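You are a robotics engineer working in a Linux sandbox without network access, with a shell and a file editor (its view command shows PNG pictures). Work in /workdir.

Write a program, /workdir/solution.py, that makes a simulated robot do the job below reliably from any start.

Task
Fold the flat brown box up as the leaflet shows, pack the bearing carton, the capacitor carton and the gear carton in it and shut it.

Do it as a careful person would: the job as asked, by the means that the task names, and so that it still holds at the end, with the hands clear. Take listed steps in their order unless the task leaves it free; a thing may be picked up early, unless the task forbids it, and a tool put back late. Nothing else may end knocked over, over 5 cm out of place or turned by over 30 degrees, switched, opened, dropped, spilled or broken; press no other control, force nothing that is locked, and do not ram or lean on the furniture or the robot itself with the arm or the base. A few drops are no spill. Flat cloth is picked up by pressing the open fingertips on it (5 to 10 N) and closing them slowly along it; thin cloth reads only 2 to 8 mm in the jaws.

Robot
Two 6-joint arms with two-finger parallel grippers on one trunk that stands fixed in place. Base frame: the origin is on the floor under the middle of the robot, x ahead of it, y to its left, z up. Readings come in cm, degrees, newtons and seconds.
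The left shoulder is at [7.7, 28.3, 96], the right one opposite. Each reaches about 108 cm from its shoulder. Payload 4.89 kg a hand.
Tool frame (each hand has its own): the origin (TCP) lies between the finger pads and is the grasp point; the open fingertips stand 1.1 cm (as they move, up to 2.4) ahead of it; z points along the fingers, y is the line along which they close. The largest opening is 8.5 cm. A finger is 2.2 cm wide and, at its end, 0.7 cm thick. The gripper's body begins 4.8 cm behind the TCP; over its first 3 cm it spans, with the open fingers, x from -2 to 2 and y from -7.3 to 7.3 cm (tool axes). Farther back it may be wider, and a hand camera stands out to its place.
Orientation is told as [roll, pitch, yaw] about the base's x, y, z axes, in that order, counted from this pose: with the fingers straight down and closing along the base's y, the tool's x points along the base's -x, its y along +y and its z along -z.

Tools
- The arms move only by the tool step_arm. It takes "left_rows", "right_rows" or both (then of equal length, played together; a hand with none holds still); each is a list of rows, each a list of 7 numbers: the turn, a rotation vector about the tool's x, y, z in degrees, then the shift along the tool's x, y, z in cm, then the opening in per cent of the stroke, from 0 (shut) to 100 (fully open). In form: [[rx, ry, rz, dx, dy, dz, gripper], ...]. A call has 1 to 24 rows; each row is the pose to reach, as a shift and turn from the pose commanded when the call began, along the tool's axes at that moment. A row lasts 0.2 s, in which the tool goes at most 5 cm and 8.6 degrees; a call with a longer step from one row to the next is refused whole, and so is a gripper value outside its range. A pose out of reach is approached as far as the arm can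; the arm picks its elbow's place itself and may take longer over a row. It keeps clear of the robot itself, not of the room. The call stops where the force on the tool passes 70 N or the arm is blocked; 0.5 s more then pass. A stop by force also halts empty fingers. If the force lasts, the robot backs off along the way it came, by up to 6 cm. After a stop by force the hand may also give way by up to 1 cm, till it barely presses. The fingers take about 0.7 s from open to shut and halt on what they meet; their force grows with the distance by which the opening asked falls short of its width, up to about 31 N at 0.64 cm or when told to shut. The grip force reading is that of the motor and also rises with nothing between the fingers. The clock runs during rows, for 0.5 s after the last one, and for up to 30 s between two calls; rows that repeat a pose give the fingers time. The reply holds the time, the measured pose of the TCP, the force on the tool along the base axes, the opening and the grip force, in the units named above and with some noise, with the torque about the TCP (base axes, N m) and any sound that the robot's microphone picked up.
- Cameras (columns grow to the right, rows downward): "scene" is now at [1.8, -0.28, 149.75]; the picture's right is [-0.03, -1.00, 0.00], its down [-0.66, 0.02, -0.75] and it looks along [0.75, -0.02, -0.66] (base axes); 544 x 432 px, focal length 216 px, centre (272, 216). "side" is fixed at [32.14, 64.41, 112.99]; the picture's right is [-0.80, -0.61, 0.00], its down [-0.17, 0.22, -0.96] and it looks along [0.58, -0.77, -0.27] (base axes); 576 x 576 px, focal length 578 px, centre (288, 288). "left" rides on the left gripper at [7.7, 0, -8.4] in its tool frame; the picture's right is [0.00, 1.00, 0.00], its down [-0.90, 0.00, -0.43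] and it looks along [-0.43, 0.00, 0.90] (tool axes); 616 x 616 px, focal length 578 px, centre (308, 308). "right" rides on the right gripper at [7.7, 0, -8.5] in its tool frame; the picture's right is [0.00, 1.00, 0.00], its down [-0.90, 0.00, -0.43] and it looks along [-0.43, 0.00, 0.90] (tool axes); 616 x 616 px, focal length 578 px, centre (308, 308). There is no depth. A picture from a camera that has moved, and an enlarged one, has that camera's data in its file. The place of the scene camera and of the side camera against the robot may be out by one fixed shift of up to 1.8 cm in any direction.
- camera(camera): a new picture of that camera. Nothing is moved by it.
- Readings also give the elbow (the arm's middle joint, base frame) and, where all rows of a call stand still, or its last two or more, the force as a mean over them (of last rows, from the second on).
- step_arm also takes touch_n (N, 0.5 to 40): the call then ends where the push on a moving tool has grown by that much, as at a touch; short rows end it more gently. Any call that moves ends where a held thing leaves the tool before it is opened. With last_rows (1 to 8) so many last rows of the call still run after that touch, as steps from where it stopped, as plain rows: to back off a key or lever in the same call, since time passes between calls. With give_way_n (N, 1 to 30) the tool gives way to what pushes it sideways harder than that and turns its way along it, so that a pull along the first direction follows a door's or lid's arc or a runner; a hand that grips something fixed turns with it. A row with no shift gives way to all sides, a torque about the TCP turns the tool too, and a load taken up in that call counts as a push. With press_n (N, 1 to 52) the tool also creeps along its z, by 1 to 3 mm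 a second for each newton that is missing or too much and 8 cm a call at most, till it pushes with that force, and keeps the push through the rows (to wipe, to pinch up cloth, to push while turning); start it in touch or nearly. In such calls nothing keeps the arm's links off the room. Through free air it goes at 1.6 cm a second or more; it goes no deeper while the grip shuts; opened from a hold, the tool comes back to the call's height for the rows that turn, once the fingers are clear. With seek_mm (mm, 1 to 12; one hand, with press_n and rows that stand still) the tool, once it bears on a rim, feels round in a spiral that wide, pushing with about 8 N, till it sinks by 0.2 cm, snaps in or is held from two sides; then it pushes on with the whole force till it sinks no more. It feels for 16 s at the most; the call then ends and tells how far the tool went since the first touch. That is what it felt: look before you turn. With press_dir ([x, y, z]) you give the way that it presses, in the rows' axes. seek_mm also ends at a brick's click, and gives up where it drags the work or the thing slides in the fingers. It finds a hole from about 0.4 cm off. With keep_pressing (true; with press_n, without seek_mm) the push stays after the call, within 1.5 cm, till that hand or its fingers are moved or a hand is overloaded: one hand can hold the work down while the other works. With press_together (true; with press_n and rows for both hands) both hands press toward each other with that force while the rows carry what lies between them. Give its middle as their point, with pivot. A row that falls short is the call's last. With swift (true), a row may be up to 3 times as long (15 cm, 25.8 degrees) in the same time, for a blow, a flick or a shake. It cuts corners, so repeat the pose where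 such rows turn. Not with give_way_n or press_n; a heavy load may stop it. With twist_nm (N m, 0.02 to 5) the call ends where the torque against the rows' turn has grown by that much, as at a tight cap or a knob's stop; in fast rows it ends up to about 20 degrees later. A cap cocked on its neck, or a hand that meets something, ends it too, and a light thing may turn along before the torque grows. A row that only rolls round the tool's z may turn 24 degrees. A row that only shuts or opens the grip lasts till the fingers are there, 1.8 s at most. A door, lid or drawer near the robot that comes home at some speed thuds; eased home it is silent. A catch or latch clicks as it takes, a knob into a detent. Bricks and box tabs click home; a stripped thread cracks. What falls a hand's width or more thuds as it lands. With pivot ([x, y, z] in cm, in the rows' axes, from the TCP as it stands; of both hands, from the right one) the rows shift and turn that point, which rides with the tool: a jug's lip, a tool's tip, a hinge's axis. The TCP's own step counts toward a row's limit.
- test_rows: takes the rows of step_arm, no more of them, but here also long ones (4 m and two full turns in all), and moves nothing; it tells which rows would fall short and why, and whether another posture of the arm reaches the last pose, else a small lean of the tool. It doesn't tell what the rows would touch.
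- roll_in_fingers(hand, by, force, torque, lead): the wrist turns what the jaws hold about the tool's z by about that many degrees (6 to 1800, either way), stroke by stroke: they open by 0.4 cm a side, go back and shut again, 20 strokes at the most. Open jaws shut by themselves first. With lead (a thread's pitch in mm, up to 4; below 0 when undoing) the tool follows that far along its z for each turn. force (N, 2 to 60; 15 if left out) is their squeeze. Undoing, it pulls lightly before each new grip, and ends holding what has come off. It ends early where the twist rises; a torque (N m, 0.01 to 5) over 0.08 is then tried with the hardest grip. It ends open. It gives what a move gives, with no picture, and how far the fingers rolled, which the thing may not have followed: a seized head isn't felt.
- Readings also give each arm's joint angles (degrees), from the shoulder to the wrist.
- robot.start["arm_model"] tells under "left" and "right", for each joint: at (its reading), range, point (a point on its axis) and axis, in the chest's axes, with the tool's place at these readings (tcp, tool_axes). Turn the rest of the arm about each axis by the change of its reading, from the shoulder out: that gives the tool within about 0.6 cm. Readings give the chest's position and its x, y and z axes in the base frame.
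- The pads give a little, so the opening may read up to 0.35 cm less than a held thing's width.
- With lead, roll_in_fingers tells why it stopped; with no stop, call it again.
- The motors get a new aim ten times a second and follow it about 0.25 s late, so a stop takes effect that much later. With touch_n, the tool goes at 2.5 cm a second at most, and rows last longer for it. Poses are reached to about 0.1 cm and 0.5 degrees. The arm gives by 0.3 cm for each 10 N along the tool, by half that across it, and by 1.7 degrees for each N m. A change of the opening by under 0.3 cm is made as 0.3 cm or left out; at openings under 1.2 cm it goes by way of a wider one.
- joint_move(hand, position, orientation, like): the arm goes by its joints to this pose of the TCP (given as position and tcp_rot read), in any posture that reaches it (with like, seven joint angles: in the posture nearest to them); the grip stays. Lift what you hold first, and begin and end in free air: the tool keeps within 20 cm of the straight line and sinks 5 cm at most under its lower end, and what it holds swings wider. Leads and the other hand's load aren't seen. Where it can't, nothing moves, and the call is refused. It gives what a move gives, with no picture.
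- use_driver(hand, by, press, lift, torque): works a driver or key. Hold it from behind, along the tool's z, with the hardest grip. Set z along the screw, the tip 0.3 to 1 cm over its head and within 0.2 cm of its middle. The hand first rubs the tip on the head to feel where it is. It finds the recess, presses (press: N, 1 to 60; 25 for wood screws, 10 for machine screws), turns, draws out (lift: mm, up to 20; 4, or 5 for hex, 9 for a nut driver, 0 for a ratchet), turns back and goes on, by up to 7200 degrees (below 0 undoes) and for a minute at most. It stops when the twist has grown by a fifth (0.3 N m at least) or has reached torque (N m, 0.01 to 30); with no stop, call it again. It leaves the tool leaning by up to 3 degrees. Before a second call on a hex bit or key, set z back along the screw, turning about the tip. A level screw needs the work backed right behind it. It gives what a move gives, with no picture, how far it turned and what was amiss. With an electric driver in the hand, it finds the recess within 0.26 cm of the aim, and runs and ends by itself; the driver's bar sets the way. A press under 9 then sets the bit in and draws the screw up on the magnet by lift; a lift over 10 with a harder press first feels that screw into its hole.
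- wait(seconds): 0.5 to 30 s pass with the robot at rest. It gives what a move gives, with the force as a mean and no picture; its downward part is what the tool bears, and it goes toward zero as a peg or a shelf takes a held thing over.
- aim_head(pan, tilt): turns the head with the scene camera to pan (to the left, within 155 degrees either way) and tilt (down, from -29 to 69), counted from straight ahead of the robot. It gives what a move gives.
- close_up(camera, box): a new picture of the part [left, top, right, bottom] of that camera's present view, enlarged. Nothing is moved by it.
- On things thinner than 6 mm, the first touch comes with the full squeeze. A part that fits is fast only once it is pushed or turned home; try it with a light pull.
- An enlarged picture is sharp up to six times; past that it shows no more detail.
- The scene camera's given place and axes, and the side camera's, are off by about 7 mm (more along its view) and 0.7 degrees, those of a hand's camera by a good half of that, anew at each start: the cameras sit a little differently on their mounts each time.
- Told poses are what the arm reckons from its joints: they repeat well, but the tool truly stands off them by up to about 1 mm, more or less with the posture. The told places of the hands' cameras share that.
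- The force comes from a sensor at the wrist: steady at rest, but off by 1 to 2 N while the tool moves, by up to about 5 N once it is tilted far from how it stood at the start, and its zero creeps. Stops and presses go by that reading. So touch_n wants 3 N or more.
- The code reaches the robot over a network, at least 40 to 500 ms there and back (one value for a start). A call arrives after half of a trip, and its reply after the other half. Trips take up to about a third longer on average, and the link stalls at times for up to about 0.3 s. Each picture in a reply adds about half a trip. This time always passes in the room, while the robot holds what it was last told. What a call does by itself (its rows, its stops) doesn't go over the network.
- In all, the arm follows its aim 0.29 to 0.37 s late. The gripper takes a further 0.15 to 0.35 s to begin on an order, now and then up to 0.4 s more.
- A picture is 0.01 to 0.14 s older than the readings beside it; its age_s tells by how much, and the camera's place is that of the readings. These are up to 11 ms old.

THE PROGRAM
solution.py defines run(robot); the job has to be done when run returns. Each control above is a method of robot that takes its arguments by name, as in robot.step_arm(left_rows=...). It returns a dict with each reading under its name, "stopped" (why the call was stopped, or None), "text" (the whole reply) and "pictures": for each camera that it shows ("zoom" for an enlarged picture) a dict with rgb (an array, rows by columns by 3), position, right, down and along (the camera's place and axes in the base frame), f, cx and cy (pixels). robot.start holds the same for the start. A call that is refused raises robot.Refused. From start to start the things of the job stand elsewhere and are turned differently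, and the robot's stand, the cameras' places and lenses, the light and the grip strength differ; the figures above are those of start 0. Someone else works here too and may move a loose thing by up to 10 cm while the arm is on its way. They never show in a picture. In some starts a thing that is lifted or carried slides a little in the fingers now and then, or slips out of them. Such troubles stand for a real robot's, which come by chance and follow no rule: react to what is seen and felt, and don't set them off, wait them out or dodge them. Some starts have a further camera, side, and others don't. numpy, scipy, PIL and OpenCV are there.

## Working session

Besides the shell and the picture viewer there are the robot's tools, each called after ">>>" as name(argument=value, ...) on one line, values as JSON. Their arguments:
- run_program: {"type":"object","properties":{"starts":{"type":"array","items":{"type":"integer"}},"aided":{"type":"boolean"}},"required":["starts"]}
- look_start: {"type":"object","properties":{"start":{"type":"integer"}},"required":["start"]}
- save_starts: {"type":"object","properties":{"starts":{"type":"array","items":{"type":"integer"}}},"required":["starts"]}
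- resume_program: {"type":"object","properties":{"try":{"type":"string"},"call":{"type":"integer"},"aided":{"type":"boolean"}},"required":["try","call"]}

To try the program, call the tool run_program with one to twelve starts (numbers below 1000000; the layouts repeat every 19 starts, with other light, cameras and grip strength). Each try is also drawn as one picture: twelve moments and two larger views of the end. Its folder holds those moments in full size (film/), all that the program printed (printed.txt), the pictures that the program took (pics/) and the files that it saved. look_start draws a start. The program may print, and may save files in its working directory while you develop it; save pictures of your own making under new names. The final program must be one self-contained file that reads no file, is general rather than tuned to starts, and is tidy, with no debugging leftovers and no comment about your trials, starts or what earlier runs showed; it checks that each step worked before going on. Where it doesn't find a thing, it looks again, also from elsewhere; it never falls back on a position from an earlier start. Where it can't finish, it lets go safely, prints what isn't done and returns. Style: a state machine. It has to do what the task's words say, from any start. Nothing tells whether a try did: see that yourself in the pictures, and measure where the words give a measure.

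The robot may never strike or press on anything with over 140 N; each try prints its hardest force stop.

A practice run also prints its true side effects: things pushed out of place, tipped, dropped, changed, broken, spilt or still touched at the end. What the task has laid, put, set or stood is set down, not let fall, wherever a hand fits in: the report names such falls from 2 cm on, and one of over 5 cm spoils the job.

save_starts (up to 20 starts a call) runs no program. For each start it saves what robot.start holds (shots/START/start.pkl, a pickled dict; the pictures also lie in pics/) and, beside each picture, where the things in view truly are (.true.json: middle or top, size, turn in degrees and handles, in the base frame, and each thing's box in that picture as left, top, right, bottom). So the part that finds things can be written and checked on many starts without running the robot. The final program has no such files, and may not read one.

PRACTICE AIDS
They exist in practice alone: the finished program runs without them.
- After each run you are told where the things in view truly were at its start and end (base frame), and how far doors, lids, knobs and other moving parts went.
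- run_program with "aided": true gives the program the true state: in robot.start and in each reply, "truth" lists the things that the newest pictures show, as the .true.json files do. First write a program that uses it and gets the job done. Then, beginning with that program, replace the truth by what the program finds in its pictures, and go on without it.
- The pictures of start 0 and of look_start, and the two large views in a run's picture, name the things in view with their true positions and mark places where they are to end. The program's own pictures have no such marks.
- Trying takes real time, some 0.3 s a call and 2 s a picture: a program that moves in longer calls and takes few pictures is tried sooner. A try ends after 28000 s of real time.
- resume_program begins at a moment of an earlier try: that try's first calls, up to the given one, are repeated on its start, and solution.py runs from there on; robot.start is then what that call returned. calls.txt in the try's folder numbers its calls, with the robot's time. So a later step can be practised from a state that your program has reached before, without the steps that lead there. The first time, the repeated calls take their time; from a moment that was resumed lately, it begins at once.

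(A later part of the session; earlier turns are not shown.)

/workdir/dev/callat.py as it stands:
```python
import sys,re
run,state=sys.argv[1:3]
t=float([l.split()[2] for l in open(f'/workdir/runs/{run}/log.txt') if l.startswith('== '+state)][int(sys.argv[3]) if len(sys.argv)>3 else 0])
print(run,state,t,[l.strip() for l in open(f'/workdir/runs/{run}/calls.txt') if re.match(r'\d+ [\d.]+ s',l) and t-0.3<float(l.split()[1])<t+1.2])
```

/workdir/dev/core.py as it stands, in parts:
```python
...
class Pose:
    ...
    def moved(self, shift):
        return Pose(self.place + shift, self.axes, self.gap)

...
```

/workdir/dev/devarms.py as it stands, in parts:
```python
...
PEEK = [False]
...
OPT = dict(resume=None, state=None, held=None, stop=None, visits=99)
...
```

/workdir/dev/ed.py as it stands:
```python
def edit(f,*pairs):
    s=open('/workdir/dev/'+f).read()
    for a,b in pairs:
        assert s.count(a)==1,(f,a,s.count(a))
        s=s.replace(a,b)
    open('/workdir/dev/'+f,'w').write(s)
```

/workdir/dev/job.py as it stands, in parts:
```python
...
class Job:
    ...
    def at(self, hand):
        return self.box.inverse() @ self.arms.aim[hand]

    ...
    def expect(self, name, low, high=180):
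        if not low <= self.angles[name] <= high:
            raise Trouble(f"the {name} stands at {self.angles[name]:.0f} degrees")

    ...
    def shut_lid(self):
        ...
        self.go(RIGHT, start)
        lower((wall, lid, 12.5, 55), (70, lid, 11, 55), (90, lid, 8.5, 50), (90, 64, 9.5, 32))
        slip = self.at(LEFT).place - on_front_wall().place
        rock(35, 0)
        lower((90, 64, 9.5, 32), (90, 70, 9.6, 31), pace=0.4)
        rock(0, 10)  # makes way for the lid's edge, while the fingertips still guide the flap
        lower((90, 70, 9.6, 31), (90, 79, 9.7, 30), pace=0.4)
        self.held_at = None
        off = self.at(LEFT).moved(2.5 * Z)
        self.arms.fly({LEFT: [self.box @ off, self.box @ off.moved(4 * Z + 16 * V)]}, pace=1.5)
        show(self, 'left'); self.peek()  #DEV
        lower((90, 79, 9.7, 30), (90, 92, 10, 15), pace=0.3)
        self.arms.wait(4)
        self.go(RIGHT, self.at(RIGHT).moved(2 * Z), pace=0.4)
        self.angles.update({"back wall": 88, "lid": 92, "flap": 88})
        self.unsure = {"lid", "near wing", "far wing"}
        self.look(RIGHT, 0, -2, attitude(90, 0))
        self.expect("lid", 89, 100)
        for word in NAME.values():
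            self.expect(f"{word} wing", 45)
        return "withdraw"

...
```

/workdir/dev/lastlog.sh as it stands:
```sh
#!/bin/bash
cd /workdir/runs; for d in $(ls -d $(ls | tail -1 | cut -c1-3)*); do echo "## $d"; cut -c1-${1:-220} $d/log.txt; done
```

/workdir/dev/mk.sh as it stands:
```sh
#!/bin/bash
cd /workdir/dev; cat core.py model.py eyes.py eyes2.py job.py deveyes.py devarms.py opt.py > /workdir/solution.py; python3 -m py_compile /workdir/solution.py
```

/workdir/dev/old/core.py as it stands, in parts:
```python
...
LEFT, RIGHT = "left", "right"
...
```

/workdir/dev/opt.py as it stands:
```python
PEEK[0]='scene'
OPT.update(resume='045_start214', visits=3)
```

>>> resume_program(try="045_start214", call=316, aided=true)

```text
start 214: the program ran to its end; ended at 823 s after 61 calls; force stops 1, the hardest at 70 N; side effects: none; picture: runs/047_start214/film.png
truly, at the start (base frame, cm): flat brown box middle [55.2, -10.2, 76.1], turned 167.0 degrees; bearing carton middle [80.6, 4.2, 77.2], turned -73.0 degrees; flat brown box inside top [55.1, -10.4, 76.3], turned 167.0 degrees; capacitor carton middle [80.4, -6.8, 77.3], turned -106.0 degrees; gear carton middle [80.2, -15.3, 77.1], turned -90.0 degrees; flat brown box left lid wing middle [60.3, -32.9, 76.1], turned to 0.0 degrees (shut 90.0, open 0.0); flat brown box left back ear middle [63.6, -22.9, 76.1], turned to 0.0 degrees (shut 90.0, open 0.0); flat brown box inner wall middle [58.7, 5.4, 76.1], turned to 0.0 degrees (shut 90.0, open 0.0); flat brown box lid middle [50.6, -30.3, 76.1], turned to -0.0 degrees (shut 90.0, open 0.0); flat brown box back wall middle [52.8, -20.5, 76.1], turned to -0.0 degrees (shut 90.0, open 0.0); flat brown box wall top middle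 [58.1, 2.8, 76.1], turned to -0.0 degrees (shut 90.0, open 0.0); flat brown box left side middle [66.0, -12.7, 76.1], turned to 0.0 degrees (shut 90.0, open 0.0); test block lid middle [77.3, 30.0, 79.0], turned to -0.0 degrees (shut 0.0, open 100.0); flat brown box front wall middle [57.5, 0.1, 76.1], turned to -0.0 degrees (shut 90.0, open 0.0); flat brown box lid flap middle [48.5, -39.7, 76.1], turned to 0.0 degrees (shut 90.0, open 0.0); flat brown box left front ear middle [68.3, -2.2, 76.1], turned to -0.0 degrees (shut 90.0, open 0.0)
truly, at the end (base frame, cm): flat brown box middle [54.4, 15.1, 76.1], turned -179.0 degrees; bearing carton middle [49.6, 14.8, 77.5], turned -89.0 degrees; flat brown box inside top [54.4, 15.0, 76.3], turned -179.0 degrees; capacitor carton middle [54.6, 14.8, 77.6], turned -89.0 degrees; gear carton middle [59.7, 14.8, 77.4], turned -89.0 degrees; flat brown box wall top middle [54.2, 23.0, 81.0], turned to 84.8 degrees (shut 90.0, open 0.0); flat brown box front wall middle [54.2, 23.3, 78.6], turned to 89.4 degrees (shut 90.0, open 0.0); flat brown box inner wall middle [54.2, 22.6, 78.6], turned to 94.3 degrees (shut 90.0, open 0.0); flat brown box lid flap middle [54.2, 22.1, 78.6], turned to 85.6 degrees (shut 90.0, open 0.0); flat brown box right front ear middle [48.5, 22.8, 78.6], turned to 89.6 degrees (shut 90.0, open 0.0); flat brown box lid middle [54.4, 14.4, 80.7], turned to 94.1 degrees (shut 90.0, open 0.0); flat brown box back wall middle [54.6, 6.9, 78.6], turned to 87.5 degrees (shut 90.0, open 0.0); flat brown box left lid wing middle [62.6, 14.9, 78.9], turned to 90.0 degrees (shut 90.0, open 0.0); flat brown box right lid wing middle [46.2, 14.5, 78.9], turned to 89.5 degrees (shut 90.0, open 0.0);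 flat brown box left back ear middle [60.5, 7.4, 78.6], turned to 89.6 degrees (shut 90.0, open 0.0); flat brown box right back ear middle [48.6, 7.2, 78.6], turned to 89.6 degrees (shut 90.0, open 0.0)
truly, parts that move: flat brown box left lid wing turns from 90 (shut) to 0 (open) degrees: 0 at the start, 0 to 90.7 on the way, 90 at the end; flat brown box left back ear turns from 90 (shut) to 0 (open) degrees: 0 at the start, 0 to 91.4 on the way, 89.6 at the end; flat brown box inner wall turns from 90 (shut) to 0 (open) degrees: 0 at the start, 0 to 96.9 on the way, 94.3 at the end; flat brown box lid turns from 90 (shut) to 0 (open) degrees: -0 at the start, -0.3 to 94.1 on the way, 94.1 at the end; flat brown box back wall turns from 90 (shut) to 0 (open) degrees: -0 at the start, -0 to 90.6 on the way, 87.5 at the end; flat brown box wall top turns from 90 (shut) to 0 (open) degrees: -0 at the start, -0 to 86.2 on the way, 84.8 at the end; flat brown box left side turns from 90 (shut) to 0 (open) degrees: 0 at the start, 0 to 89.5 on the way, 89.5 at the end; test block lid turns from 0 (shut) to 100 (open) degrees: -0 at the start, -0 to -0 on the way, -0 at the end
Trouble with shutting the lid: the arms were stopped (stopped in row 2 (left hand): the force on the tool passed its limit at 70 N (the readings are from after the stop); the commanded pose is now the measured one).
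```

```bash
cd /workdir/dev; ./lastlog.sh 260 | sed -e 's/bear\[.*//' -e 's/box.*WT=/WT=/' -e 's/nW=.*//'; cd /workdir/runs/047_start214; ls pics/*.png | xargs -n1 basename | tr '\n' ' '
```

```text
## 047_start214
resumed shut_lid 705.4 705.9
== shut_lid 705.9
     look#0 [54.38 15.76 76.08] 1.3 err[-0.02 -0.14  0.08] 0.06 q0.32 0.32 nfe=96/90  0.2s
lowered t=745.0 | l tip[0.14 8.1  5.11] e[ 0.15  0.03 -0.31] F[ 0.04  1.9  21.3 ] g0.0 | r tip[0.25 0.92 9.57] e[ 0.26 -0.02 -0.09] F[-0.17 -3.   -0.7 ] g0.0
     >  WT=82 IW=97 BW=91 LID=63 FLAP=58 
rocked t=748.4 | l tip[0.14 8.07 5.1 ] e[ 0.16  0.06 -0.11] F[-0.38  5.41 25.4 ] g0.0 | r tip[0.2  0.85 9.62] e[ 0.2  -0.1  -0.04] F[-0.8  -4.38  1.6 ] g0.0
     >  WT=86 IW=94 BW=91 LID=63 FLAP=100 
lowered t=750.5 | l tip[0.15 8.05 5.1 ] e[ 0.17  0.04 -0.11] F[-0.13  7.3  23.6 ] g0.0 | r tip[0.27 1.62 8.87] e[ 0.27 -0.09 -0.06] F[-0.5  -4.59  0.8 ] g0.0
     >  WT=86 IW=94 BW=91 LID=69 FLAP=104 
rocked t=752.3 | l tip[0.15 8.06 5.08] e[ 0.15  0.02 -0.19] F[ 2.08  3.55 15.3 ] g0.0 | r tip[0.26 1.65 8.87] e[ 0.26 -0.06 -0.06] F[-0.4  -4.59  0.4 ] g0.0
     >  WT=85 IW=94 BW=91 LID=69 FLAP=101 
lowered t=754.3 | l tip[0.14 8.06 5.08] e[ 0.14  0.02 -0.19] F[ 1.9   4.36 14.6 ] g0.0 | r tip[0.2  2.21 7.47] e[ 0.21 -0.03 -0.01] F[-1.69 -3.86  1.9 ] g0.0
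     >  WT=85 IW=94 BW=90 LID=78 FLAP=105 
   NOTE 755.5 ['stops so far: 1, the hardest at 70 N', 'stopped in row 2 (left hand): the force on the tool passed its limit at 70 N (the readings are from after the stop); the commanded pose is now the measured one']
Trouble with shutting the lid: the arms were stopped (stopped in row 2 (left hand): the force on the tool passed its limit at 70 N (the readings are from after the stop); the commanded pose is now the measured one).
== recover 755.5
   NOTE 757.1 ['stops so far: 1, the hardest at 70 N']
   NOTE 758.6 ['stops so far: 1, the hardest at 70 N']
   NOTE 761.9 ['stops so far: 1, the hardest at 70 N']
   NOTE 764.2 ['stops so far: 1, the hardest at 70 N']
     look#1 [54.38 15.36 76.08] 1.2 err[-0.02 -0.14  0.08] 0.02 q0.22 0.33 bw=87/86 lid=82/83 flap=82/92 nfe=96/90  6.6s
== shut_lid 764.2
   NOTE 772.0 ['stops so far: 1, the hardest at 70 N']
   NOTE 775.1 ['stops so far: 1, the hardest at 70 N']
   NOTE 777.0 ['stops so far: 1, the hardest at 70 N']
   NOTE 779.0 ['stops so far: 1, the hardest at 70 N']
   NOTE 781.3 ['stops so far: 1, the hardest at 70 N']
     look#2 [54.38 15.12 76.08] 1.0 err[-0.02 -0.18  0.08] -0.16 q0.29 0.26 flap=83/92 nfe=96/90  0.1s
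   NOTE 785.0 ['stops so far: 1, the hardest at 70 N']
   NOTE 789.7 ['stops so far: 1, the hardest at 70 N']
   NOTE 791.3 ['stops so far: 1, the hardest at 70 N']
   NOTE 795.0 ['stops so far: 1, the hardest at 70 N']
   NOTE 798.5 ['stops so far: 1, the hardest at 70 N']
lowered t=798.5 | l tip[0.17 8.37 5.01] e[ 0.19  0.14 -0.21] F[-2.66  2.55 21.7 ] g0.0 | r tip[0.01 1.02 9.66] e[ 0.02  0.06 -0.01] F[-0.34 -2.09 -2.1 ] g0.0
     >  WT=85 IW=94 BW=87 LID=85 FLAP=91 
   NOTE 802.0 ['stops so far: 1, the hardest at 70 N']
rocked t=802.0 | l tip[0.21 8.28 5.09] e[0.23 0.1  0.08] F[-1.52  4.73 25.7 ] g0.0 | r tip[0.02 1.04 9.68] e[0.02 0.08 0.01] F[-0.24 -2.4  -1.7 ] g0.0
     >  WT=86 IW=94 BW=87 LID=86 FLAP=93 
   NOTE 804.0 ['stops so far: 1, the hardest at 70 N']
lowered t=804.0 | l tip[0.22 8.27 5.09] e[0.24 0.09 0.08] F[-0.12  4.7  21.2 ] g0.0 | r tip[-0.01  1.69  8.96] e[-0.01 -0.04  0.01] F[-0.64 -2.19 -1.9 ] g0.0
     >  WT=86 IW=94 BW=87 LID=86 FLAP=93 
   NOTE 805.8 ['stops so far: 1, the hardest at 70 N']
rocked t=805.8 | l tip[0.21 8.28 5.03] e[ 0.23  0.1  -0.04] F[ 2.35  2.86 13.1 ] g0.0 | r tip[0.01 1.71 8.96] e[ 0.01 -0.03  0.01] F[-0.53 -1.99 -1.6 ] g0.0
     >  WT=85 IW=94 BW=87 LID=85 FLAP=92 
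   NOTE 807.9 ['stops so far: 1, the hardest at 70 N']
lowered t=807.9 | l tip[0.21 8.28 5.03] e[ 0.23  0.1  -0.04] F[ 1.65  2.67 16.2 ] g0.0 | r tip[0.06 2.28 7.53] e[0.06 0.01 0.03] F[ 0.17 -2.   -1.6 ] g0.0
     >  WT=85 IW=94 BW=87 LID=85 FLAP=92 
   NOTE 811.3 ['stops so far: 1, the hardest at 70 N']
left t=811.3 | l tip[ 0.04 24.17 10.82] e[0. 0. 0.] F[ 0.2 -0.1 -0.4] g0.0 | r tip[0.07 2.31 7.5 ] e[ 0.07  0.04 -0.  ] F[-0.23 -1.8  -1.9 ] g0.0
     >  WT=85 IW=94 BW=87 LID=85 FLAP=91 
   NOTE 814.6 ['stops so far: 1, the hardest at 70 N']
lowered t=814.6 | l tip[ 0.04 24.15 10.79] e[-0.   -0.03 -0.03] F[ 0.29 -0.31 -0.8 ] g0.0 | r tip[0.1  2.87 5.11] e[ 0.1  -0.    0.06] F[ 0.28 -1.01  0.4 ] g0.0
     >  WT=85 IW=94 BW=88 LID=94 FLAP=86 
   NOTE 821.0 ['stops so far: 1, the hardest at 70 N']
   NOTE 822.9 ['stops so far: 1, the hardest at 70 N']
     look#3 [54.33 14.96 76.08] 1.2 err[-0.07 -0.14  0.08] 0.05 q0.27 0.38 lid=94/94 nfe=97/90 nbe=94/90 nwg=101/90 fwg=66/90  5.0s
== withdraw 822.9
360_left.png 361_scene.png 367_zoom.png 368_right.png 377_zoom.png 379_zoom.png 381_zoom.png 383_zoom.png 385_zoom.png 391_zoom.png 392_left.png 398_zoom.png 399_right.png 406_zoom.png 408_zoom.png 410_zoom.png 412_zoom.png 414_zoom.png 416_zoom.png 418_zoom.png 422_zoom.png 423_right.png 
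```

```bash
cd /workdir/runs; for d in 045_*; do grep -B1 "== withdraw" $d/log.txt | head -1 | sed 's/.*q0/q0/' ; done; grep -h "^left t" -A1 045_*/log.txt | grep -o "BW=.*FLAP=[0-9]*" | tr '\n' ';'; cd /workdir/dev; python3 - <<'E'
from ed import edit
edit('job.py',
("""        off = self.at(LEFT).moved(2.5 * Z)
""","""        off = self.at(LEFT).moved(2.5 * Z + 1.5 * V)  # outward too, for the lid's edge now overhangs the fingertips
"""))
E
./mk.sh
```

```text
q0.26 0.36 lid=95/95 nfe=96/90 nwg=107/90 fbe=94/90 fwg=64/89  5.0s
q0.27 0.35 lid=95/95 nfe=96/90 nbe=94/90 nwg=95/89 fwg=64/91  5.4s
q0.28 0.35 lid=94/94 nfe=97/90 nwg=71/90 fwg=63/91  5.1s
q0.28 0.39 lid=95/95 nwg=107/90 fwg=65/91  4.6s
q0.29 0.40 lid=95/94 nwg=110/90 ffe=95/90 fbe=94/89 fwg=66/89  5.1s
q0.29 0.36 lid=93/93 nwg=85/90 fbe=94/89 fwg=65/90  5.2s
q0.28 0.38 lid=95/94 nwg=110/90 fwg=65/91  4.8s
q0.26 0.33 lid=95/95 nfe=95/90 nwg=68/89 fwg=65/90  5.2s
q0.25 0.37 lid=94/94 nfe=98/90 nwg=84/90 ffe=83/90 fwg=65/91  5.0s
q0.29 0.37 lid=93/93 nfe=97/90 nwg=89/90 fwg=65/89  5.0s
```

>>> resume_program(try="045_start214", call=316, aided=true)

```text
start 214: the program ran to its end; ended at 776 s after 34 calls; force stops 0; side effects: none; picture: runs/048_start214/film.png
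truly, at the start (base frame, cm): flat brown box middle [55.2, -10.2, 76.1], turned 167.0 degrees; bearing carton middle [80.6, 4.2, 77.2], turned -73.0 degrees; flat brown box inside top [55.1, -10.4, 76.3], turned 167.0 degrees; capacitor carton middle [80.4, -6.8, 77.3], turned -106.0 degrees; gear carton middle [80.2, -15.3, 77.1], turned -90.0 degrees; flat brown box left lid wing middle [60.3, -32.9, 76.1], turned to 0.0 degrees (shut 90.0, open 0.0); flat brown box left back ear middle [63.6, -22.9, 76.1], turned to 0.0 degrees (shut 90.0, open 0.0); flat brown box inner wall middle [58.7, 5.4, 76.1], turned to 0.0 degrees (shut 90.0, open 0.0); flat brown box lid middle [50.6, -30.3, 76.1], turned to -0.0 degrees (shut 90.0, open 0.0); flat brown box back wall middle [52.8, -20.5, 76.1], turned to -0.0 degrees (shut 90.0, open 0.0); flat brown box wall top middle [58.1, 2.8, 76.1], turned to -0.0 degrees (shut 90.0, open 0.0); flat brown box left side middle [66.0, -12.7, 76.1], turned to 0.0 degrees (shut 90.0, open 0.0); test block lid middle [77.3, 30.0, 79.0], turned to -0.0 degrees (shut 0.0, open 100.0); flat brown box front wall middle [57.5, 0.1, 76.1], turned to -0.0 degrees (shut 90.0, open 0.0); flat brown box lid flap middle [48.5, -39.7, 76.1], turned to 0.0 degrees (shut 90.0, open 0.0); flat brown box left front ear middle [68.3, -2.2, 76.1], turned to -0.0 degrees (shut 90.0, open 0.0)
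truly, at the end (base frame, cm): flat brown box middle [54.4, 15.9, 76.1], turned -178.0 degrees; bearing carton middle [49.6, 15.5, 77.5], turned -89.0 degrees; flat brown box inside top [54.4, 15.7, 76.3], turned -178.0 degrees; capacitor carton middle [54.6, 15.6, 77.6], turned -89.0 degrees; gear carton middle [59.6, 15.6, 77.4], turned -89.0 degrees; flat brown box wall top middle [54.2, 23.7, 81.0], turned to 85.1 degrees (shut 90.0, open 0.0); flat brown box right front ear middle [48.4, 23.6, 78.6], turned to 89.6 degrees (shut 90.0, open 0.0); flat brown box front wall middle [54.2, 24.1, 78.6], turned to 89.4 degrees (shut 90.0, open 0.0); flat brown box inner wall middle [54.2, 23.3, 78.6], turned to 94.0 degrees (shut 90.0, open 0.0); flat brown box lid flap middle [54.2, 22.9, 78.4], turned to 85.2 degrees (shut 90.0, open 0.0); flat brown box lid middle [54.4, 15.2, 80.7], turned to 94.5 degrees (shut 90.0, open 0.0); flat brown box right side middle [45.7, 15.7, 78.6], turned to 89.6 degrees (shut 90.0, open 0.0); flat brown box right lid wing middle [46.2, 15.2, 78.8], turned to 89.6 degrees (shut 90.0, open 0.0); new white capacitor middle [73.1, 53.7, 76.9], turned -70.0 degrees; flat brown box left lid wing middle [62.6, 15.6, 78.8], turned to 90.4 degrees (shut 90.0, open 0.0); flat brown box left side middle [63.0, 16.1, 78.6], turned to 89.6 degrees (shut 90.0, open 0.0)
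truly, parts that move: flat brown box left lid wing turns from 90 (shut) to 0 (open) degrees: 0 at the start, 0 to 90.7 on the way, 90.4 at the end; flat brown box left back ear turns from 90 (shut) to 0 (open) degrees: 0 at the start, 0 to 91.4 on the way, 89.6 at the end; flat brown box inner wall turns from 90 (shut) to 0 (open) degrees: 0 at the start, 0 to 96.9 on the way, 94 at the end; flat brown box lid turns from 90 (shut) to 0 (open) degrees: -0 at the start, -0.3 to 94.5 on the way, 94.5 at the end; flat brown box back wall turns from 90 (shut) to 0 (open) degrees: -0 at the start, -0 to 90.6 on the way, 87.5 at the end; flat brown box wall top turns from 90 (shut) to 0 (open) degrees: -0 at the start, -0 to 86.3 on the way, 85.1 at the end; flat brown box left side turns from 90 (shut) to 0 (open) degrees: 0 at the start, 0 to 89.6 on the way, 89.6 at the end; test block lid turns from 0 (shut) to 100 (open) degrees: -0 at the start, -0 to -0 on the way, -0 at the end
The box is folded, packed and shut.
```

```bash
cd /workdir/dev; ./lastlog.sh 260 | sed -e 's/bear\[.*//' -e 's/box.*WT=/WT=/' -e 's/nW=.*//' | tail -9; python3 - <<'E'
from ed import edit
edit('job.py',("(90, 92, 10, 15)","(90, 91, 10, 15)"),('self.expect("lid", 89, 100)','self.expect("lid", 88, 100)'))
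E
python3 callat.py 045_start229 fold_lid_edges; cat > opt.py <<'E'
PEEK[0]='scene'
OPT.update(resume='045_start229', stop='raise_back_wall')
E
./mk.sh
```

```text
lowered t=752.7 | l tip[0.15 8.07 5.07] e[ 0.17  0.04 -0.2 ] F[ 2.71  5.04 13.7 ] g0.0 | r tip[0.24 2.21 7.49] e[ 0.22 -0.04  0.01] F[ 0.2  -4.61  1.5 ] g0.0
     >  WT=85 IW=94 BW=91 LID=78 FLAP=105 
left t=756.2 | l tip[-0.13 25.36 10.93] e[0. 0. 0.] F[-0.01 -0.4  -0.7 ] g0.0 | r tip[0.26 2.25 7.43] e[ 0.25  0.   -0.05] F[ 0.33 -3.01 -0.4 ] g0.0
     >  WT=85 IW=94 BW=89 LID=80 FLAP=94 
lowered t=759.4 | l tip[-0.16 25.35 10.93] e[-0.03 -0.01  0.  ] F[ 0.39 -0.61 -1.1 ] g0.0 | r tip[0.26 2.85 5.  ] e[ 0.27 -0.02 -0.05] F[-0.64 -1.59  0.7 ] g0.0
     >  WT=85 IW=94 BW=88 LID=94 FLAP=86 
     look#1 [54.3  15.72 76.08] 1.4 err[-0.1  -0.18  0.08] -0.29 q0.27 0.38 lid=95/94 nfe=97/90 nwg=104/90 fwg=65/90  4.7s
== withdraw 767.7
The box is folded, packed and shut.
045_start229 fold_lid_edges 432.8 ['153 432.8 s step_arm', '154 433.1 s close_up', '155 433.7 s camera']
```

>>> resume_program(try="045_start229", call=155, aided=true)

```text
start 229: the program ran to its end; ended at 576 s after 60 calls; force stops 0; side effects: spares box lid is still touched; picture: runs/049_start229/film.png
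truly, at the start (base frame, cm): flat brown box middle [73.5, -5.6, 76.1], turned -174.0 degrees; bearing carton middle [95.7, 12.7, 77.2], turned -75.0 degrees; flat brown box inside top [73.6, -5.8, 76.3], turned -174.0 degrees; capacitor carton middle [95.7, -0.4, 77.3], turned -107.0 degrees; gear carton middle [93.1, -9.1, 77.1], turned -71.0 degrees; flat brown box right lid wing middle [65.8, -27.5, 76.1], turned to 0.0 degrees (shut 90.0, open 0.0); flat brown box lid flap middle [76.7, -35.7, 76.1], turned to 0.0 degrees (shut 90.0, open 0.0); flat brown box lid middle [75.7, -26.1, 76.1], turned to 0.0 degrees (shut 90.0, open 0.0); flat brown box right back ear middle [63.7, -17.2, 76.1], turned to 0.0 degrees (shut 90.0, open 0.0); flat brown box inner wall middle [71.9, 10.3, 76.1], turned to 0.0 degrees (shut 90.0, open 0.0); flat brown box right front ear middle [61.4, 3.9, 76.1], turned to -0.0 degrees (shut 90.0, open 0.0); flat brown box back wall middle [74.7, -16.1, 76.1], turned to -0.0 degrees (shut 90.0, open 0.0); flat brown box wall top middle [72.1, 7.6, 76.1], turned to -0.0 degrees (shut 90.0, open 0.0); flat brown box front wall middle [72.4, 4.9, 76.1], turned to -0.0 degrees (shut 90.0, open 0.0); flat brown box left lid wing middle [85.7, -25.4, 76.1], turned to 0.0 degrees (shut 90.0, open 0.0); flat brown box right side middle [62.5, -6.8, 76.1], turned to 0.0 degrees (shut 90.0, open 0.0)
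truly, at the end (base frame, cm): flat brown box middle [69.9, 16.1, 76.2], turned -178.0 degrees; bearing carton middle [95.7, 12.7, 77.2], turned -75.0 degrees; flat brown box inside top [69.9, 15.9, 76.3], turned -178.0 degrees; capacitor carton middle [95.7, -0.4, 77.3], turned -107.0 degrees; gear carton middle [93.1, -9.1, 77.1], turned -71.0 degrees; flat brown box back wall middle [70.2, 5.5, 76.1], turned to -0.2 degrees (shut 90.0, open 0.0); flat brown box lid middle [70.5, -4.6, 76.1], turned to 0.2 degrees (shut 90.0, open 0.0); flat brown box left back ear middle [76.1, 8.5, 78.6], turned to 92.0 degrees (shut 90.0, open 0.0); flat brown box right back ear middle [64.2, 8.2, 78.6], turned to 93.0 degrees (shut 90.0, open 0.0); flat brown box right lid wing middle [62.4, -5.1, 78.0], turned to 92.3 degrees (shut 90.0, open 0.0); flat brown box left lid wing middle [78.6, -4.7, 78.0], turned to 91.5 degrees (shut 90.0, open 0.0); flat brown box lid flap middle [70.7, -13.2, 77.9], turned to 60.6 degrees (shut 90.0, open 0.0); flat brown box left side middle [78.6, 16.3, 78.6], turned to 89.6 degrees (shut 90.0, open 0.0); flat brown box right side middle [61.2, 15.8, 78.6], turned to 89.6 degrees (shut 90.0, open 0.0); flat brown box inner wall middle [69.7, 23.5, 78.6], turned to 86.3 degrees (shut 90.0, open 0.0); flat brown box wall top middle [69.7, 23.9, 80.9], turned to 92.8 degrees (shut 90.0, open 0.0)
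truly, parts that move: flat brown box right lid wing turns from 90 (shut) to 0 (open) degrees: 0 at the start, 0 to 158.9 on the way, 92.3 at the end; flat brown box lid flap turns from 90 (shut) to 0 (open) degrees: 0 at the start, 0 to 111.4 on the way, 60.6 at the end; flat brown box lid turns from 90 (shut) to 0 (open) degrees: 0 at the start, -0.4 to 0.2 on the way, 0.2 at the end; flat brown box right back ear turns from 90 (shut) to 0 (open) degrees: 0 at the start, -27.9 to 166.3 on the way, 93 at the end; flat brown box inner wall turns from 90 (shut) to 0 (open) degrees: 0 at the start, 0 to 122.4 on the way, 86.3 at the end; flat brown box right front ear turns from 90 (shut) to 0 (open) degrees: -0 at the start, -27.9 to 165 on the way, 90 at the end; flat brown box back wall turns from 90 (shut) to 0 (open) degrees: -0 at the start, -1.5 to 0.4 on the way, -0.2 at the end; flat brown box wall top turns from 90 (shut) to 0 (open) degrees: -0 at the start, -0 to 95 on the way, 92.8 at the end
```

```bash
cd /workdir/dev; ./lastlog.sh 200 | grep -v "   >"
```

```text
## 049_start229
resumed fold_lid_edges 432.8 433.7
== fold_lid_edges 433.7
edge t=462.9 | r tip[  0.03 -33.51   0.  ] e[ 0.04  0.   -0.03] F[-0.32 -0.69 -0.1 ] g0.0
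     look#0 [69.76 16.12 76.04] 1.6 err[-0.14 -0.08  0.04] -0.10 q0.35 0.40 flap=25/20  0.6s
swept t=482.3 | r tip[  0.02 -28.15   2.6 ] e[ 0.03 -0.04 -0.08] F[ 0.71 -3.36 -0.72] g0.0
     look#1 [69.74 16.2  76.04] 2.0 err[-0.16 -0.1   0.04] 0.26 q0.38 0.37 flap=64/61  0.6s
edge t=503.4 | r tip[-13.41 -19.45   0.03] e[-0.   -0.05  0.03] F[ 0.19 -0.21 -0.4 ] g0.0
     look#2 [69.85 16.15 76.04] 2.4 err[-0.15 -0.05  0.04] 0.19 q0.30 0.36 nwg=16/16  0.6s
swept t=525.3 | r tip[ -6.7  -22.99   1.19] e[0.06 0.01 0.13] F[-0.8  -0.49  3.89] g0.0
     look#3 [69.8  16.11 76.04] 2.8 err[-0.1   0.01  0.04] -0.06 q0.35 0.37 nwg=92/92  0.7s
edge t=546.9 | r tip[ 13.34 -19.46   0.07] e[-0.   -0.05  0.06] F[ 1.65 -0.98  0.1 ] g0.0
     look#4 [69.71 16.02 76.04] 1.9 err[-0.19 -0.08  0.04] 0.20 q0.29 0.38 fwg=16/18  0.6s
swept t=568.9 | r tip[  6.89 -22.98   1.33] e[0.12 0.02 0.27] F[ 1.32 -1.63  3.21] g0.0
     look#5 [69.79 15.98 76.04] 1.7 err[-0.11 -0.12  0.04] 0.02 q0.38 0.37 fwg=91/92  0.6s
== raise_back_wall 574.8
```

```bash
cd /workdir/runs; for d in 045_start212 045_start215 045_start220; do echo "# $d"; grep -B4 "not in the jaws" $d/log.txt | sed -e 's/box\[.*unseen:[A-Za-z,]*//' | cut -c1-200 | grep -v plan; done; echo; for d in 045_*; do echo "$d $(grep -o ' \(ns\|fs\|nfe\|ffe\|nbe\|fbe\|bw\|fw\)=[0-9]*/[0-9]*' $d/log.txt | head -0) $(grep -A1 '^rolled' $d/log.txt | grep -o 'nS=[0-9]* fS=[0-9]*\|WT=[0-9]*' | tr '\n' ' ') presses $(grep -c '^pressed' $d/log.txt) click@ $(grep -n 'click' $d/log.txt | wc -l) $(grep -o 'bw=[0-9]*' $d/log.txt | head -1) notes $(grep NOTE $d/log.txt | grep -v 'click\|out of reach' | cut -c9-60 | tr '\n' '|')"; done; grep -h "out of reach" 045_*/log.txt | grep -o "[a-z]* hand\|short by.*degrees" | paste - - | sort | uniq -c | sort -k5 -n | tail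 -8
```

```text
# 045_start212
     carton#30 capacitor m0.94 q1.00 [95.19 -3.07 76.04] -2 [3.4 5.8 2.6] true[95.2 -3.1 76. ] -2 tilt 0
gripped t=728.8 | l tip[ 25.56 -19.59   0.49] e[-0.04  0.   -0.16] F[-0.48 -0.05 -1.55] g4.64
     >   bear[-4.71 -0.07  1.42] 3 t0 capa[ 23.34 -11.18   1.22] 0 t0 gear[ 22.22 -28.05   1.02] 7 t0
Trouble with picking the cartons: the capacitor carton is not in the jaws.
# 045_start215
   NOTE 598.7 ['left hand out of reach, approached as far as the arm can: row 11 (row 11: joint 3 at its end (1 is at the shoulder); short by 1.7 cm and 8.0 degrees)']
     carton#25 bearing m0.92 q1.00 [89.98 12.14 76.09] -5 [4.4 4.4 2.4] true[90.  12.3 76. ] -4 tilt 0
gripped t=610.3 | l tip[24.95 -4.17  0.36] e[-0.03  0.01  0.02] F[-0.62  0.41  0.48] g3.23
     >   bear[20.84  4.85  1.15] -5 t0 capa[ 24.48 -11.61   1.25] -4 t0 gear[ 25.06 -25.32   1.05] 21 t0
Trouble with picking the cartons: the bearing carton is not in the jaws.
# 045_start220
   NOTE 652.7 ['left hand out of reach, approached as far as the arm can: row 4 (row 4: joint 3 at its end (1 is at the shoulder); short by 1.2 cm and 1.0 degrees)']
     carton#30 capacitor m0.93 q1.00 [85.7   1.64 76.02] 5 [3.4 5.8 2.6] true[85.6  1.7 76. ] 5 tilt 0
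gripped t=664.8 | l tip[ 25.6  -14.27   0.2 ] e[0.01 0.04 0.04] F[-0.76  0.34 -0.18] g4.61
     >   bear[-4.94 -0.18  1.43] 1 t0 capa[19.55 -6.24  1.23] 5 t0 gear[ 25.34 -22.66   1.03] 1 t0
Trouble with picking the cartons: the capacitor carton is not in the jaws.

045_start211  nS=88 fS=88 WT=58  presses 2 click@ 1 bw=38 notes 
045_start212  nS=88 fS=88 WT=59  presses 2 click@ 1 bw=38 notes 
045_start213  nS=88 fS=87 WT=53  presses 2 click@ 1 bw=36 notes 
045_start214  nS=88 fS=88 WT=56  presses 2 click@ 1 bw=37 notes 289.5 ['stopped in row 14 (left hand): the held thin|658.0 ['heard: thud', 'stopped in row 16 (left hand)|
045_start215  nS=88 fS=88 WT=57  presses 2 click@ 1 bw=39 notes 
045_start216  nS=88 fS=88 WT=60  presses 2 click@ 1 bw=38 notes 
045_start217  nS=88 fS=88 WT=59  presses 2 click@ 1 bw=38 notes 
045_start218  nS=88 fS=88 WT=57  presses 2 click@ 1 bw=37 notes 
045_start219  nS=88 fS=88 WT=57  presses 2 click@ 1 bw=35 notes 
045_start220  nS=88 fS=88 WT=57  presses 2 click@ 1 bw=36 notes 
045_start221  nS=88 fS=88 WT=58  presses 2 click@ 1 bw=38 notes 296.5 ['stopped in row 13 (left hand): the held thin|
045_start229  nS=88 fS=88 WT=58  presses 2 click@ 1  notes 
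      1 left hand	short by 3.1 cm and 0.0 degrees
      1 right hand	short by 2.1 cm and 0.0 degrees
      1 right hand	short by 2.2 cm and 1.0 degrees
      2 left hand	short by 0.9 cm and 1.0 degrees
      2 left hand	short by 1.1 cm and 1.0 degrees
      2 right hand	short by 0.8 cm and 0.0 degrees
      2 right hand	short by 1.0 cm and 0.0 degrees
      3 left hand	short by 1.7 cm and 2.0 degrees
```

```bash
cd /workdir/dev; echo "PEEK[0]='scene'" > opt.py; ./mk.sh
```

```text
(no output)
```

>>> run_program(starts=[222,223,224,225,226,227,228,248,230,231,233,238], aided=true)

```text
start 222: the program ran to its end; ended at 776 s after 350 calls; force stops 0; side effects: none; picture: runs/050_start222/film.png
truly, at the start (base frame, cm): flat brown box middle [79.7, -8.3, 76.1], turned -171.0 degrees; bearing carton middle [99.4, 7.5, 77.2], turned -110.0 degrees; flat brown box inside top [79.8, -8.4, 76.3], turned -171.0 degrees; capacitor carton middle [98.3, -4.8, 77.3], turned -82.0 degrees; gear carton middle [100.5, -16.6, 77.1], turned -101.0 degrees; flat brown box inner wall middle [77.2, 7.6, 76.1], turned to 0.0 degrees (shut 90.0, open 0.0); flat brown box right front ear middle [67.1, 0.6, 76.1], turned to -0.0 degrees (shut 90.0, open 0.0); flat brown box wall top middle [77.6, 4.9, 76.1], turned to -0.0 degrees (shut 90.0, open 0.0); flat brown box right back ear middle [70.5, -20.4, 76.1], turned to 0.0 degrees (shut 90.0, open 0.0); flat brown box front wall middle [78.1, 2.2, 76.1], turned to -0.0 degrees (shut 90.0, open 0.0); flat brown box right side middle [68.8, -10.0, 76.1], turned to 0.0 degrees (shut 90.0, open 0.0); flat brown box right lid wing middle [73.1, -30.5, 76.1], turned to 0.0 degrees (shut 90.0, open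 0.0); test block lid middle [97.3, 30.0, 79.0], turned to -0.0 degrees (shut 0.0, open 100.0); flat brown box left front ear middle [88.9, 4.1, 76.1], turned to -0.0 degrees (shut 90.0, open 0.0)
truly, at the end (base frame, cm): flat brown box middle [73.1, 15.5, 76.1], turned -179.0 degrees; bearing carton middle [68.3, 15.3, 77.5], turned -88.0 degrees; flat brown box inside top [73.1, 15.3, 76.3], turned -179.0 degrees; capacitor carton middle [73.3, 15.3, 77.6], turned -88.0 degrees; gear carton middle [78.2, 15.1, 77.4], turned -88.0 degrees; flat brown box wall top middle [72.9, 23.4, 81.0], turned to 88.2 degrees (shut 90.0, open 0.0); flat brown box right front ear middle [67.2, 23.2, 78.6], turned to 89.6 degrees (shut 90.0, open 0.0); flat brown box front wall middle [72.9, 23.7, 78.6], turned to 89.4 degrees (shut 90.0, open 0.0); flat brown box inner wall middle [72.9, 23.0, 78.6], turned to 90.9 degrees (shut 90.0, open 0.0); flat brown box lid flap middle [73.0, 22.5, 78.6], turned to 85.6 degrees (shut 90.0, open 0.0); flat brown box left front ear middle [78.7, 23.5, 78.6], turned to 89.6 degrees (shut 90.0, open 0.0); flat brown box lid middle [73.2, 14.8, 80.7], turned to 94.1 degrees (shut 90.0, open 0.0); flat brown box right side middle [64.5, 15.3, 78.6], turned to 89.5 degrees (shut 90.0, open 0.0); flat brown box right lid wing middle [65.0, 14.8, 78.9], turned to 90.2 degrees (shut 90.0, open 0.0); flat brown box left lid wing middle [81.4, 15.3, 78.9], turned to 89.3 degrees (shut 90.0, open 0.0); flat brown box left side middle [81.8, 15.7, 78.6], turned to 89.5 degrees (shut 90.0, open 0.0)
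truly, parts that move: flat brown box inner wall turns from 90 (shut) to 0 (open) degrees: 0 at the start, 0 to 121.9 on the way, 90.9 at the end; flat brown box right front ear turns from 90 (shut) to 0 (open) degrees: -0 at the start, -33.3 to 164.8 on the way, 89.6 at the end; flat brown box wall top turns from 90 (shut) to 0 (open) degrees: -0 at the start, -0 to 91 on the way, 88.2 at the end; flat brown box right back ear turns from 90 (shut) to 0 (open) degrees: 0 at the start, -33.2 to 162.8 on the way, 90.3 at the end; flat brown box front wall turns from 90 (shut) to 0 (open) degrees: -0 at the start, -0 to 90.6 on the way, 89.4 at the end; flat brown box right side turns from 90 (shut) to 0 (open) degrees: 0 at the start, 0 to 147.8 on the way, 89.5 at the end; flat brown box right lid wing turns from 90 (shut) to 0 (open) degrees: 0 at the start, 0 to 160.9 on the way, 90.2 at the end; test block lid turns from 0 (shut) to 100 (open) degrees: -0 at the start, -0 to -0 on the way, -0 at the end
Trouble with picking the cartons: the capacitor carton is not in the jaws.
The box is folded, packed and shut.

start 223: the program ran to its end; ended at 792 s after 332 calls; force stops 0; side effects: none; picture: runs/050_start223/film.png
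truly, at the start (base frame, cm): flat brown box middle [70.5, 6.3, 76.1], turned -174.0 degrees; bearing carton middle [94.8, 11.5, 77.2], turned -76.0 degrees; flat brown box inside top [70.5, 6.1, 76.3], turned -174.0 degrees; capacitor carton middle [95.2, 4.2, 77.3], turned -87.0 degrees; gear carton middle [92.3, -8.9, 77.1], turned -107.0 degrees; flat brown box inner wall middle [68.9, 22.2, 76.1], turned to 0.0 degrees (shut 90.0, open 0.0); flat brown box right lid wing middle [62.6, -15.6, 76.1], turned to 0.0 degrees (shut 90.0, open 0.0); flat brown box right front ear middle [58.4, 15.9, 76.1], turned to -0.0 degrees (shut 90.0, open 0.0); flat brown box wall top middle [69.2, 19.5, 76.1], turned to -0.0 degrees (shut 90.0, open 0.0); flat brown box lid flap middle [73.5, -23.8, 76.1], turned to 0.0 degrees (shut 90.0, open 0.0); flat brown box front wall middle [69.4, 16.8, 76.1], turned to -0.0 degrees (shut 90.0, open 0.0); flat brown box lid middle [72.6, -14.3, 76.1], turned to 0.0 degrees (shut 90.0, open 0.0); flat brown box right back ear middle [60.6, -5.3, 76.1], turned to 0.0 degrees (shut 90.0, open 0.0); flat brown box back wall middle [71.5, -4.3, 76.1], turned to -0.0 degrees (shut 90.0, open 0.0); flat brown box right side middle [59.5, 5.2, 76.1], turned to -0.0 degrees (shut 90.0, open 0.0); flat brown box left front ear middle [80.4, 18.1, 76.1], turned to -0.0 degrees (shut 90.0, open 0.0)
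truly, at the end (base frame, cm): flat brown box middle [68.7, 15.5, 76.1], turned -177.0 degrees; bearing carton middle [63.8, 15.2, 77.5], turned 2.0 degrees; flat brown box inside top [68.7, 15.3, 76.3], turned -177.0 degrees; capacitor carton middle [68.9, 15.4, 77.6], turned -87.0 degrees; gear carton middle [73.8, 15.5, 77.4], turned -87.0 degrees; flat brown box wall top middle [68.3, 23.3, 81.0], turned to 89.2 degrees (shut 90.0, open 0.0); flat brown box right front ear middle [62.6, 23.1, 78.6], turned to 89.6 degrees (shut 90.0, open 0.0); flat brown box front wall middle [68.3, 23.7, 78.6], turned to 89.4 degrees (shut 90.0, open 0.0); flat brown box lid flap middle [68.3, 22.5, 79.0], turned to 87.0 degrees (shut 90.0, open 0.0); flat brown box inner wall middle [68.3, 23.0, 78.6], turned to 89.9 degrees (shut 90.0, open 0.0); flat brown box left front ear middle [74.1, 23.6, 78.6], turned to 89.6 degrees (shut 90.0, open 0.0); flat brown box lid middle [68.7, 14.8, 81.0], turned to 92.5 degrees (shut 90.0, open 0.0); flat brown box right lid wing middle [60.5, 14.7, 79.1], turned to 89.9 degrees (shut 90.0, open 0.0); flat brown box right side middle [60.0, 15.1, 78.6], turned to 89.2 degrees (shut 90.0, open 0.0); flat brown box left lid wing middle [76.9, 15.5, 79.1], turned to 89.7 degrees (shut 90.0, open 0.0); flat brown box left side middle [77.3, 15.9, 78.6], turned to 89.2 degrees (shut 90.0, open 0.0)
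truly, parts that move: flat brown box inner wall turns from 90 (shut) to 0 (open) degrees: 0 at the start, 0 to 122.9 on the way, 89.9 at the end; flat brown box right lid wing turns from 90 (shut) to 0 (open) degrees: 0 at the start, 0 to 157.8 on the way, 89.9 at the end; flat brown box right front ear turns from 90 (shut) to 0 (open) degrees: -0 at the start, -27.9 to 164.7 on the way, 89.6 at the end; flat brown box wall top turns from 90 (shut) to 0 (open) degrees: -0 at the start, -0 to 92.3 on the way, 89.2 at the end; flat brown box lid flap turns from 90 (shut) to 0 (open) degrees: 0 at the start, 0 to 109.5 on the way, 87 at the end; flat brown box front wall turns from 90 (shut) to 0 (open) degrees: -0 at the start, -0 to 90.6 on the way, 89.4 at the end; flat brown box lid turns from 90 (shut) to 0 (open) degrees: 0 at the start, -0.3 to 92.5 on the way, 92.5 at the end; flat brown box right back ear turns from 90 (shut) to 0 (open) degrees: 0 at the start, -27.9 to 165.1 on the way, 89.4 at the end
The box is folded, packed and shut.

start 224: the program ran to its end; ended at 891 s after 367 calls; force stops 0; side effects: none; picture: runs/050_start224/film.png
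truly, at the start (base frame, cm): flat brown box middle [76.6, 14.7, 76.1], turned 175.0 degrees; bearing carton middle [97.2, 15.8, 77.2], turned -76.0 degrees; flat brown box inside top [76.6, 14.6, 76.3], turned 175.0 degrees; capacitor carton middle [97.7, 5.0, 77.3], turned -100.0 degrees; gear carton middle [97.0, -8.2, 77.1], turned -103.0 degrees; flat brown box right lid wing middle [64.6, -5.2, 76.1], turned to 0.0 degrees (shut 90.0, open 0.0); flat brown box lid flap middle [73.7, -15.3, 76.1], turned to 0.0 degrees (shut 90.0, open 0.0); flat brown box right front ear middle [66.6, 26.5, 76.1], turned to -0.0 degrees (shut 90.0, open 0.0); flat brown box lid middle [74.6, -5.8, 76.1], turned to 0.0 degrees (shut 90.0, open 0.0); flat brown box right back ear middle [64.6, 5.3, 76.1], turned to 0.0 degrees (shut 90.0, open 0.0); flat brown box right side middle [65.6, 15.8, 76.1], turned to 0.0 degrees (shut 90.0, open 0.0); flat brown box inner wall middle [78.1, 30.7, 76.1], turned to 0.0 degrees (shut 90.0, open 0.0); flat brown box wall top middle [77.8, 28.0, 76.1], turned to -0.0 degrees (shut 90.0, open 0.0); flat brown box front wall middle [77.6, 25.3, 76.1], turned to -0.0 degrees (shut 90.0, open 0.0); flat brown box back wall middle [75.6, 4.2, 76.1], turned to -0.0 degrees (shut 90.0, open 0.0); flat brown box left lid wing middle [84.6, -7.0, 76.1], turned to 0.0 degrees (shut 90.0, open 0.0)
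truly, at the end (base frame, cm): flat brown box middle [73.5, 14.2, 76.1], turned -179.0 degrees; bearing carton middle [68.7, 13.9, 77.5], turned -89.0 degrees; flat brown box inside top [73.5, 14.1, 76.3], turned -179.0 degrees; capacitor carton middle [73.7, 14.0, 77.6], turned -89.0 degrees; gear carton middle [78.6, 14.2, 77.4], turned -90.0 degrees; flat brown box wall top middle [73.4, 22.1, 80.9], turned to 91.9 degrees (shut 90.0, open 0.0); flat brown box right front ear middle [67.6, 22.0, 78.6], turned to 89.6 degrees (shut 90.0, open 0.0); flat brown box front wall middle [73.4, 22.4, 78.6], turned to 89.4 degrees (shut 90.0, open 0.0); flat brown box inner wall middle [73.4, 21.7, 78.6], turned to 87.3 degrees (shut 90.0, open 0.0); flat brown box lid flap middle [73.4, 21.3, 78.9], turned to 86.6 degrees (shut 90.0, open 0.0); flat brown box left front ear middle [79.1, 22.1, 78.6], turned to 89.6 degrees (shut 90.0, open 0.0); flat brown box lid middle [73.5, 13.5, 80.9], turned to 93.0 degrees (shut 90.0, open 0.0); flat brown box right lid wing middle [65.3, 13.7, 79.0], turned to 89.3 degrees (shut 90.0, open 0.0); flat brown box right side middle [64.8, 14.1, 78.6], turned to 89.5 degrees (shut 90.0, open 0.0); flat brown box left lid wing middle [81.7, 13.9, 79.0], turned to 90.3 degrees (shut 90.0, open 0.0); test block lid middle [97.3, 40.0, 79.0], turned to -0.0 degrees (shut 0.0, open 100.0)
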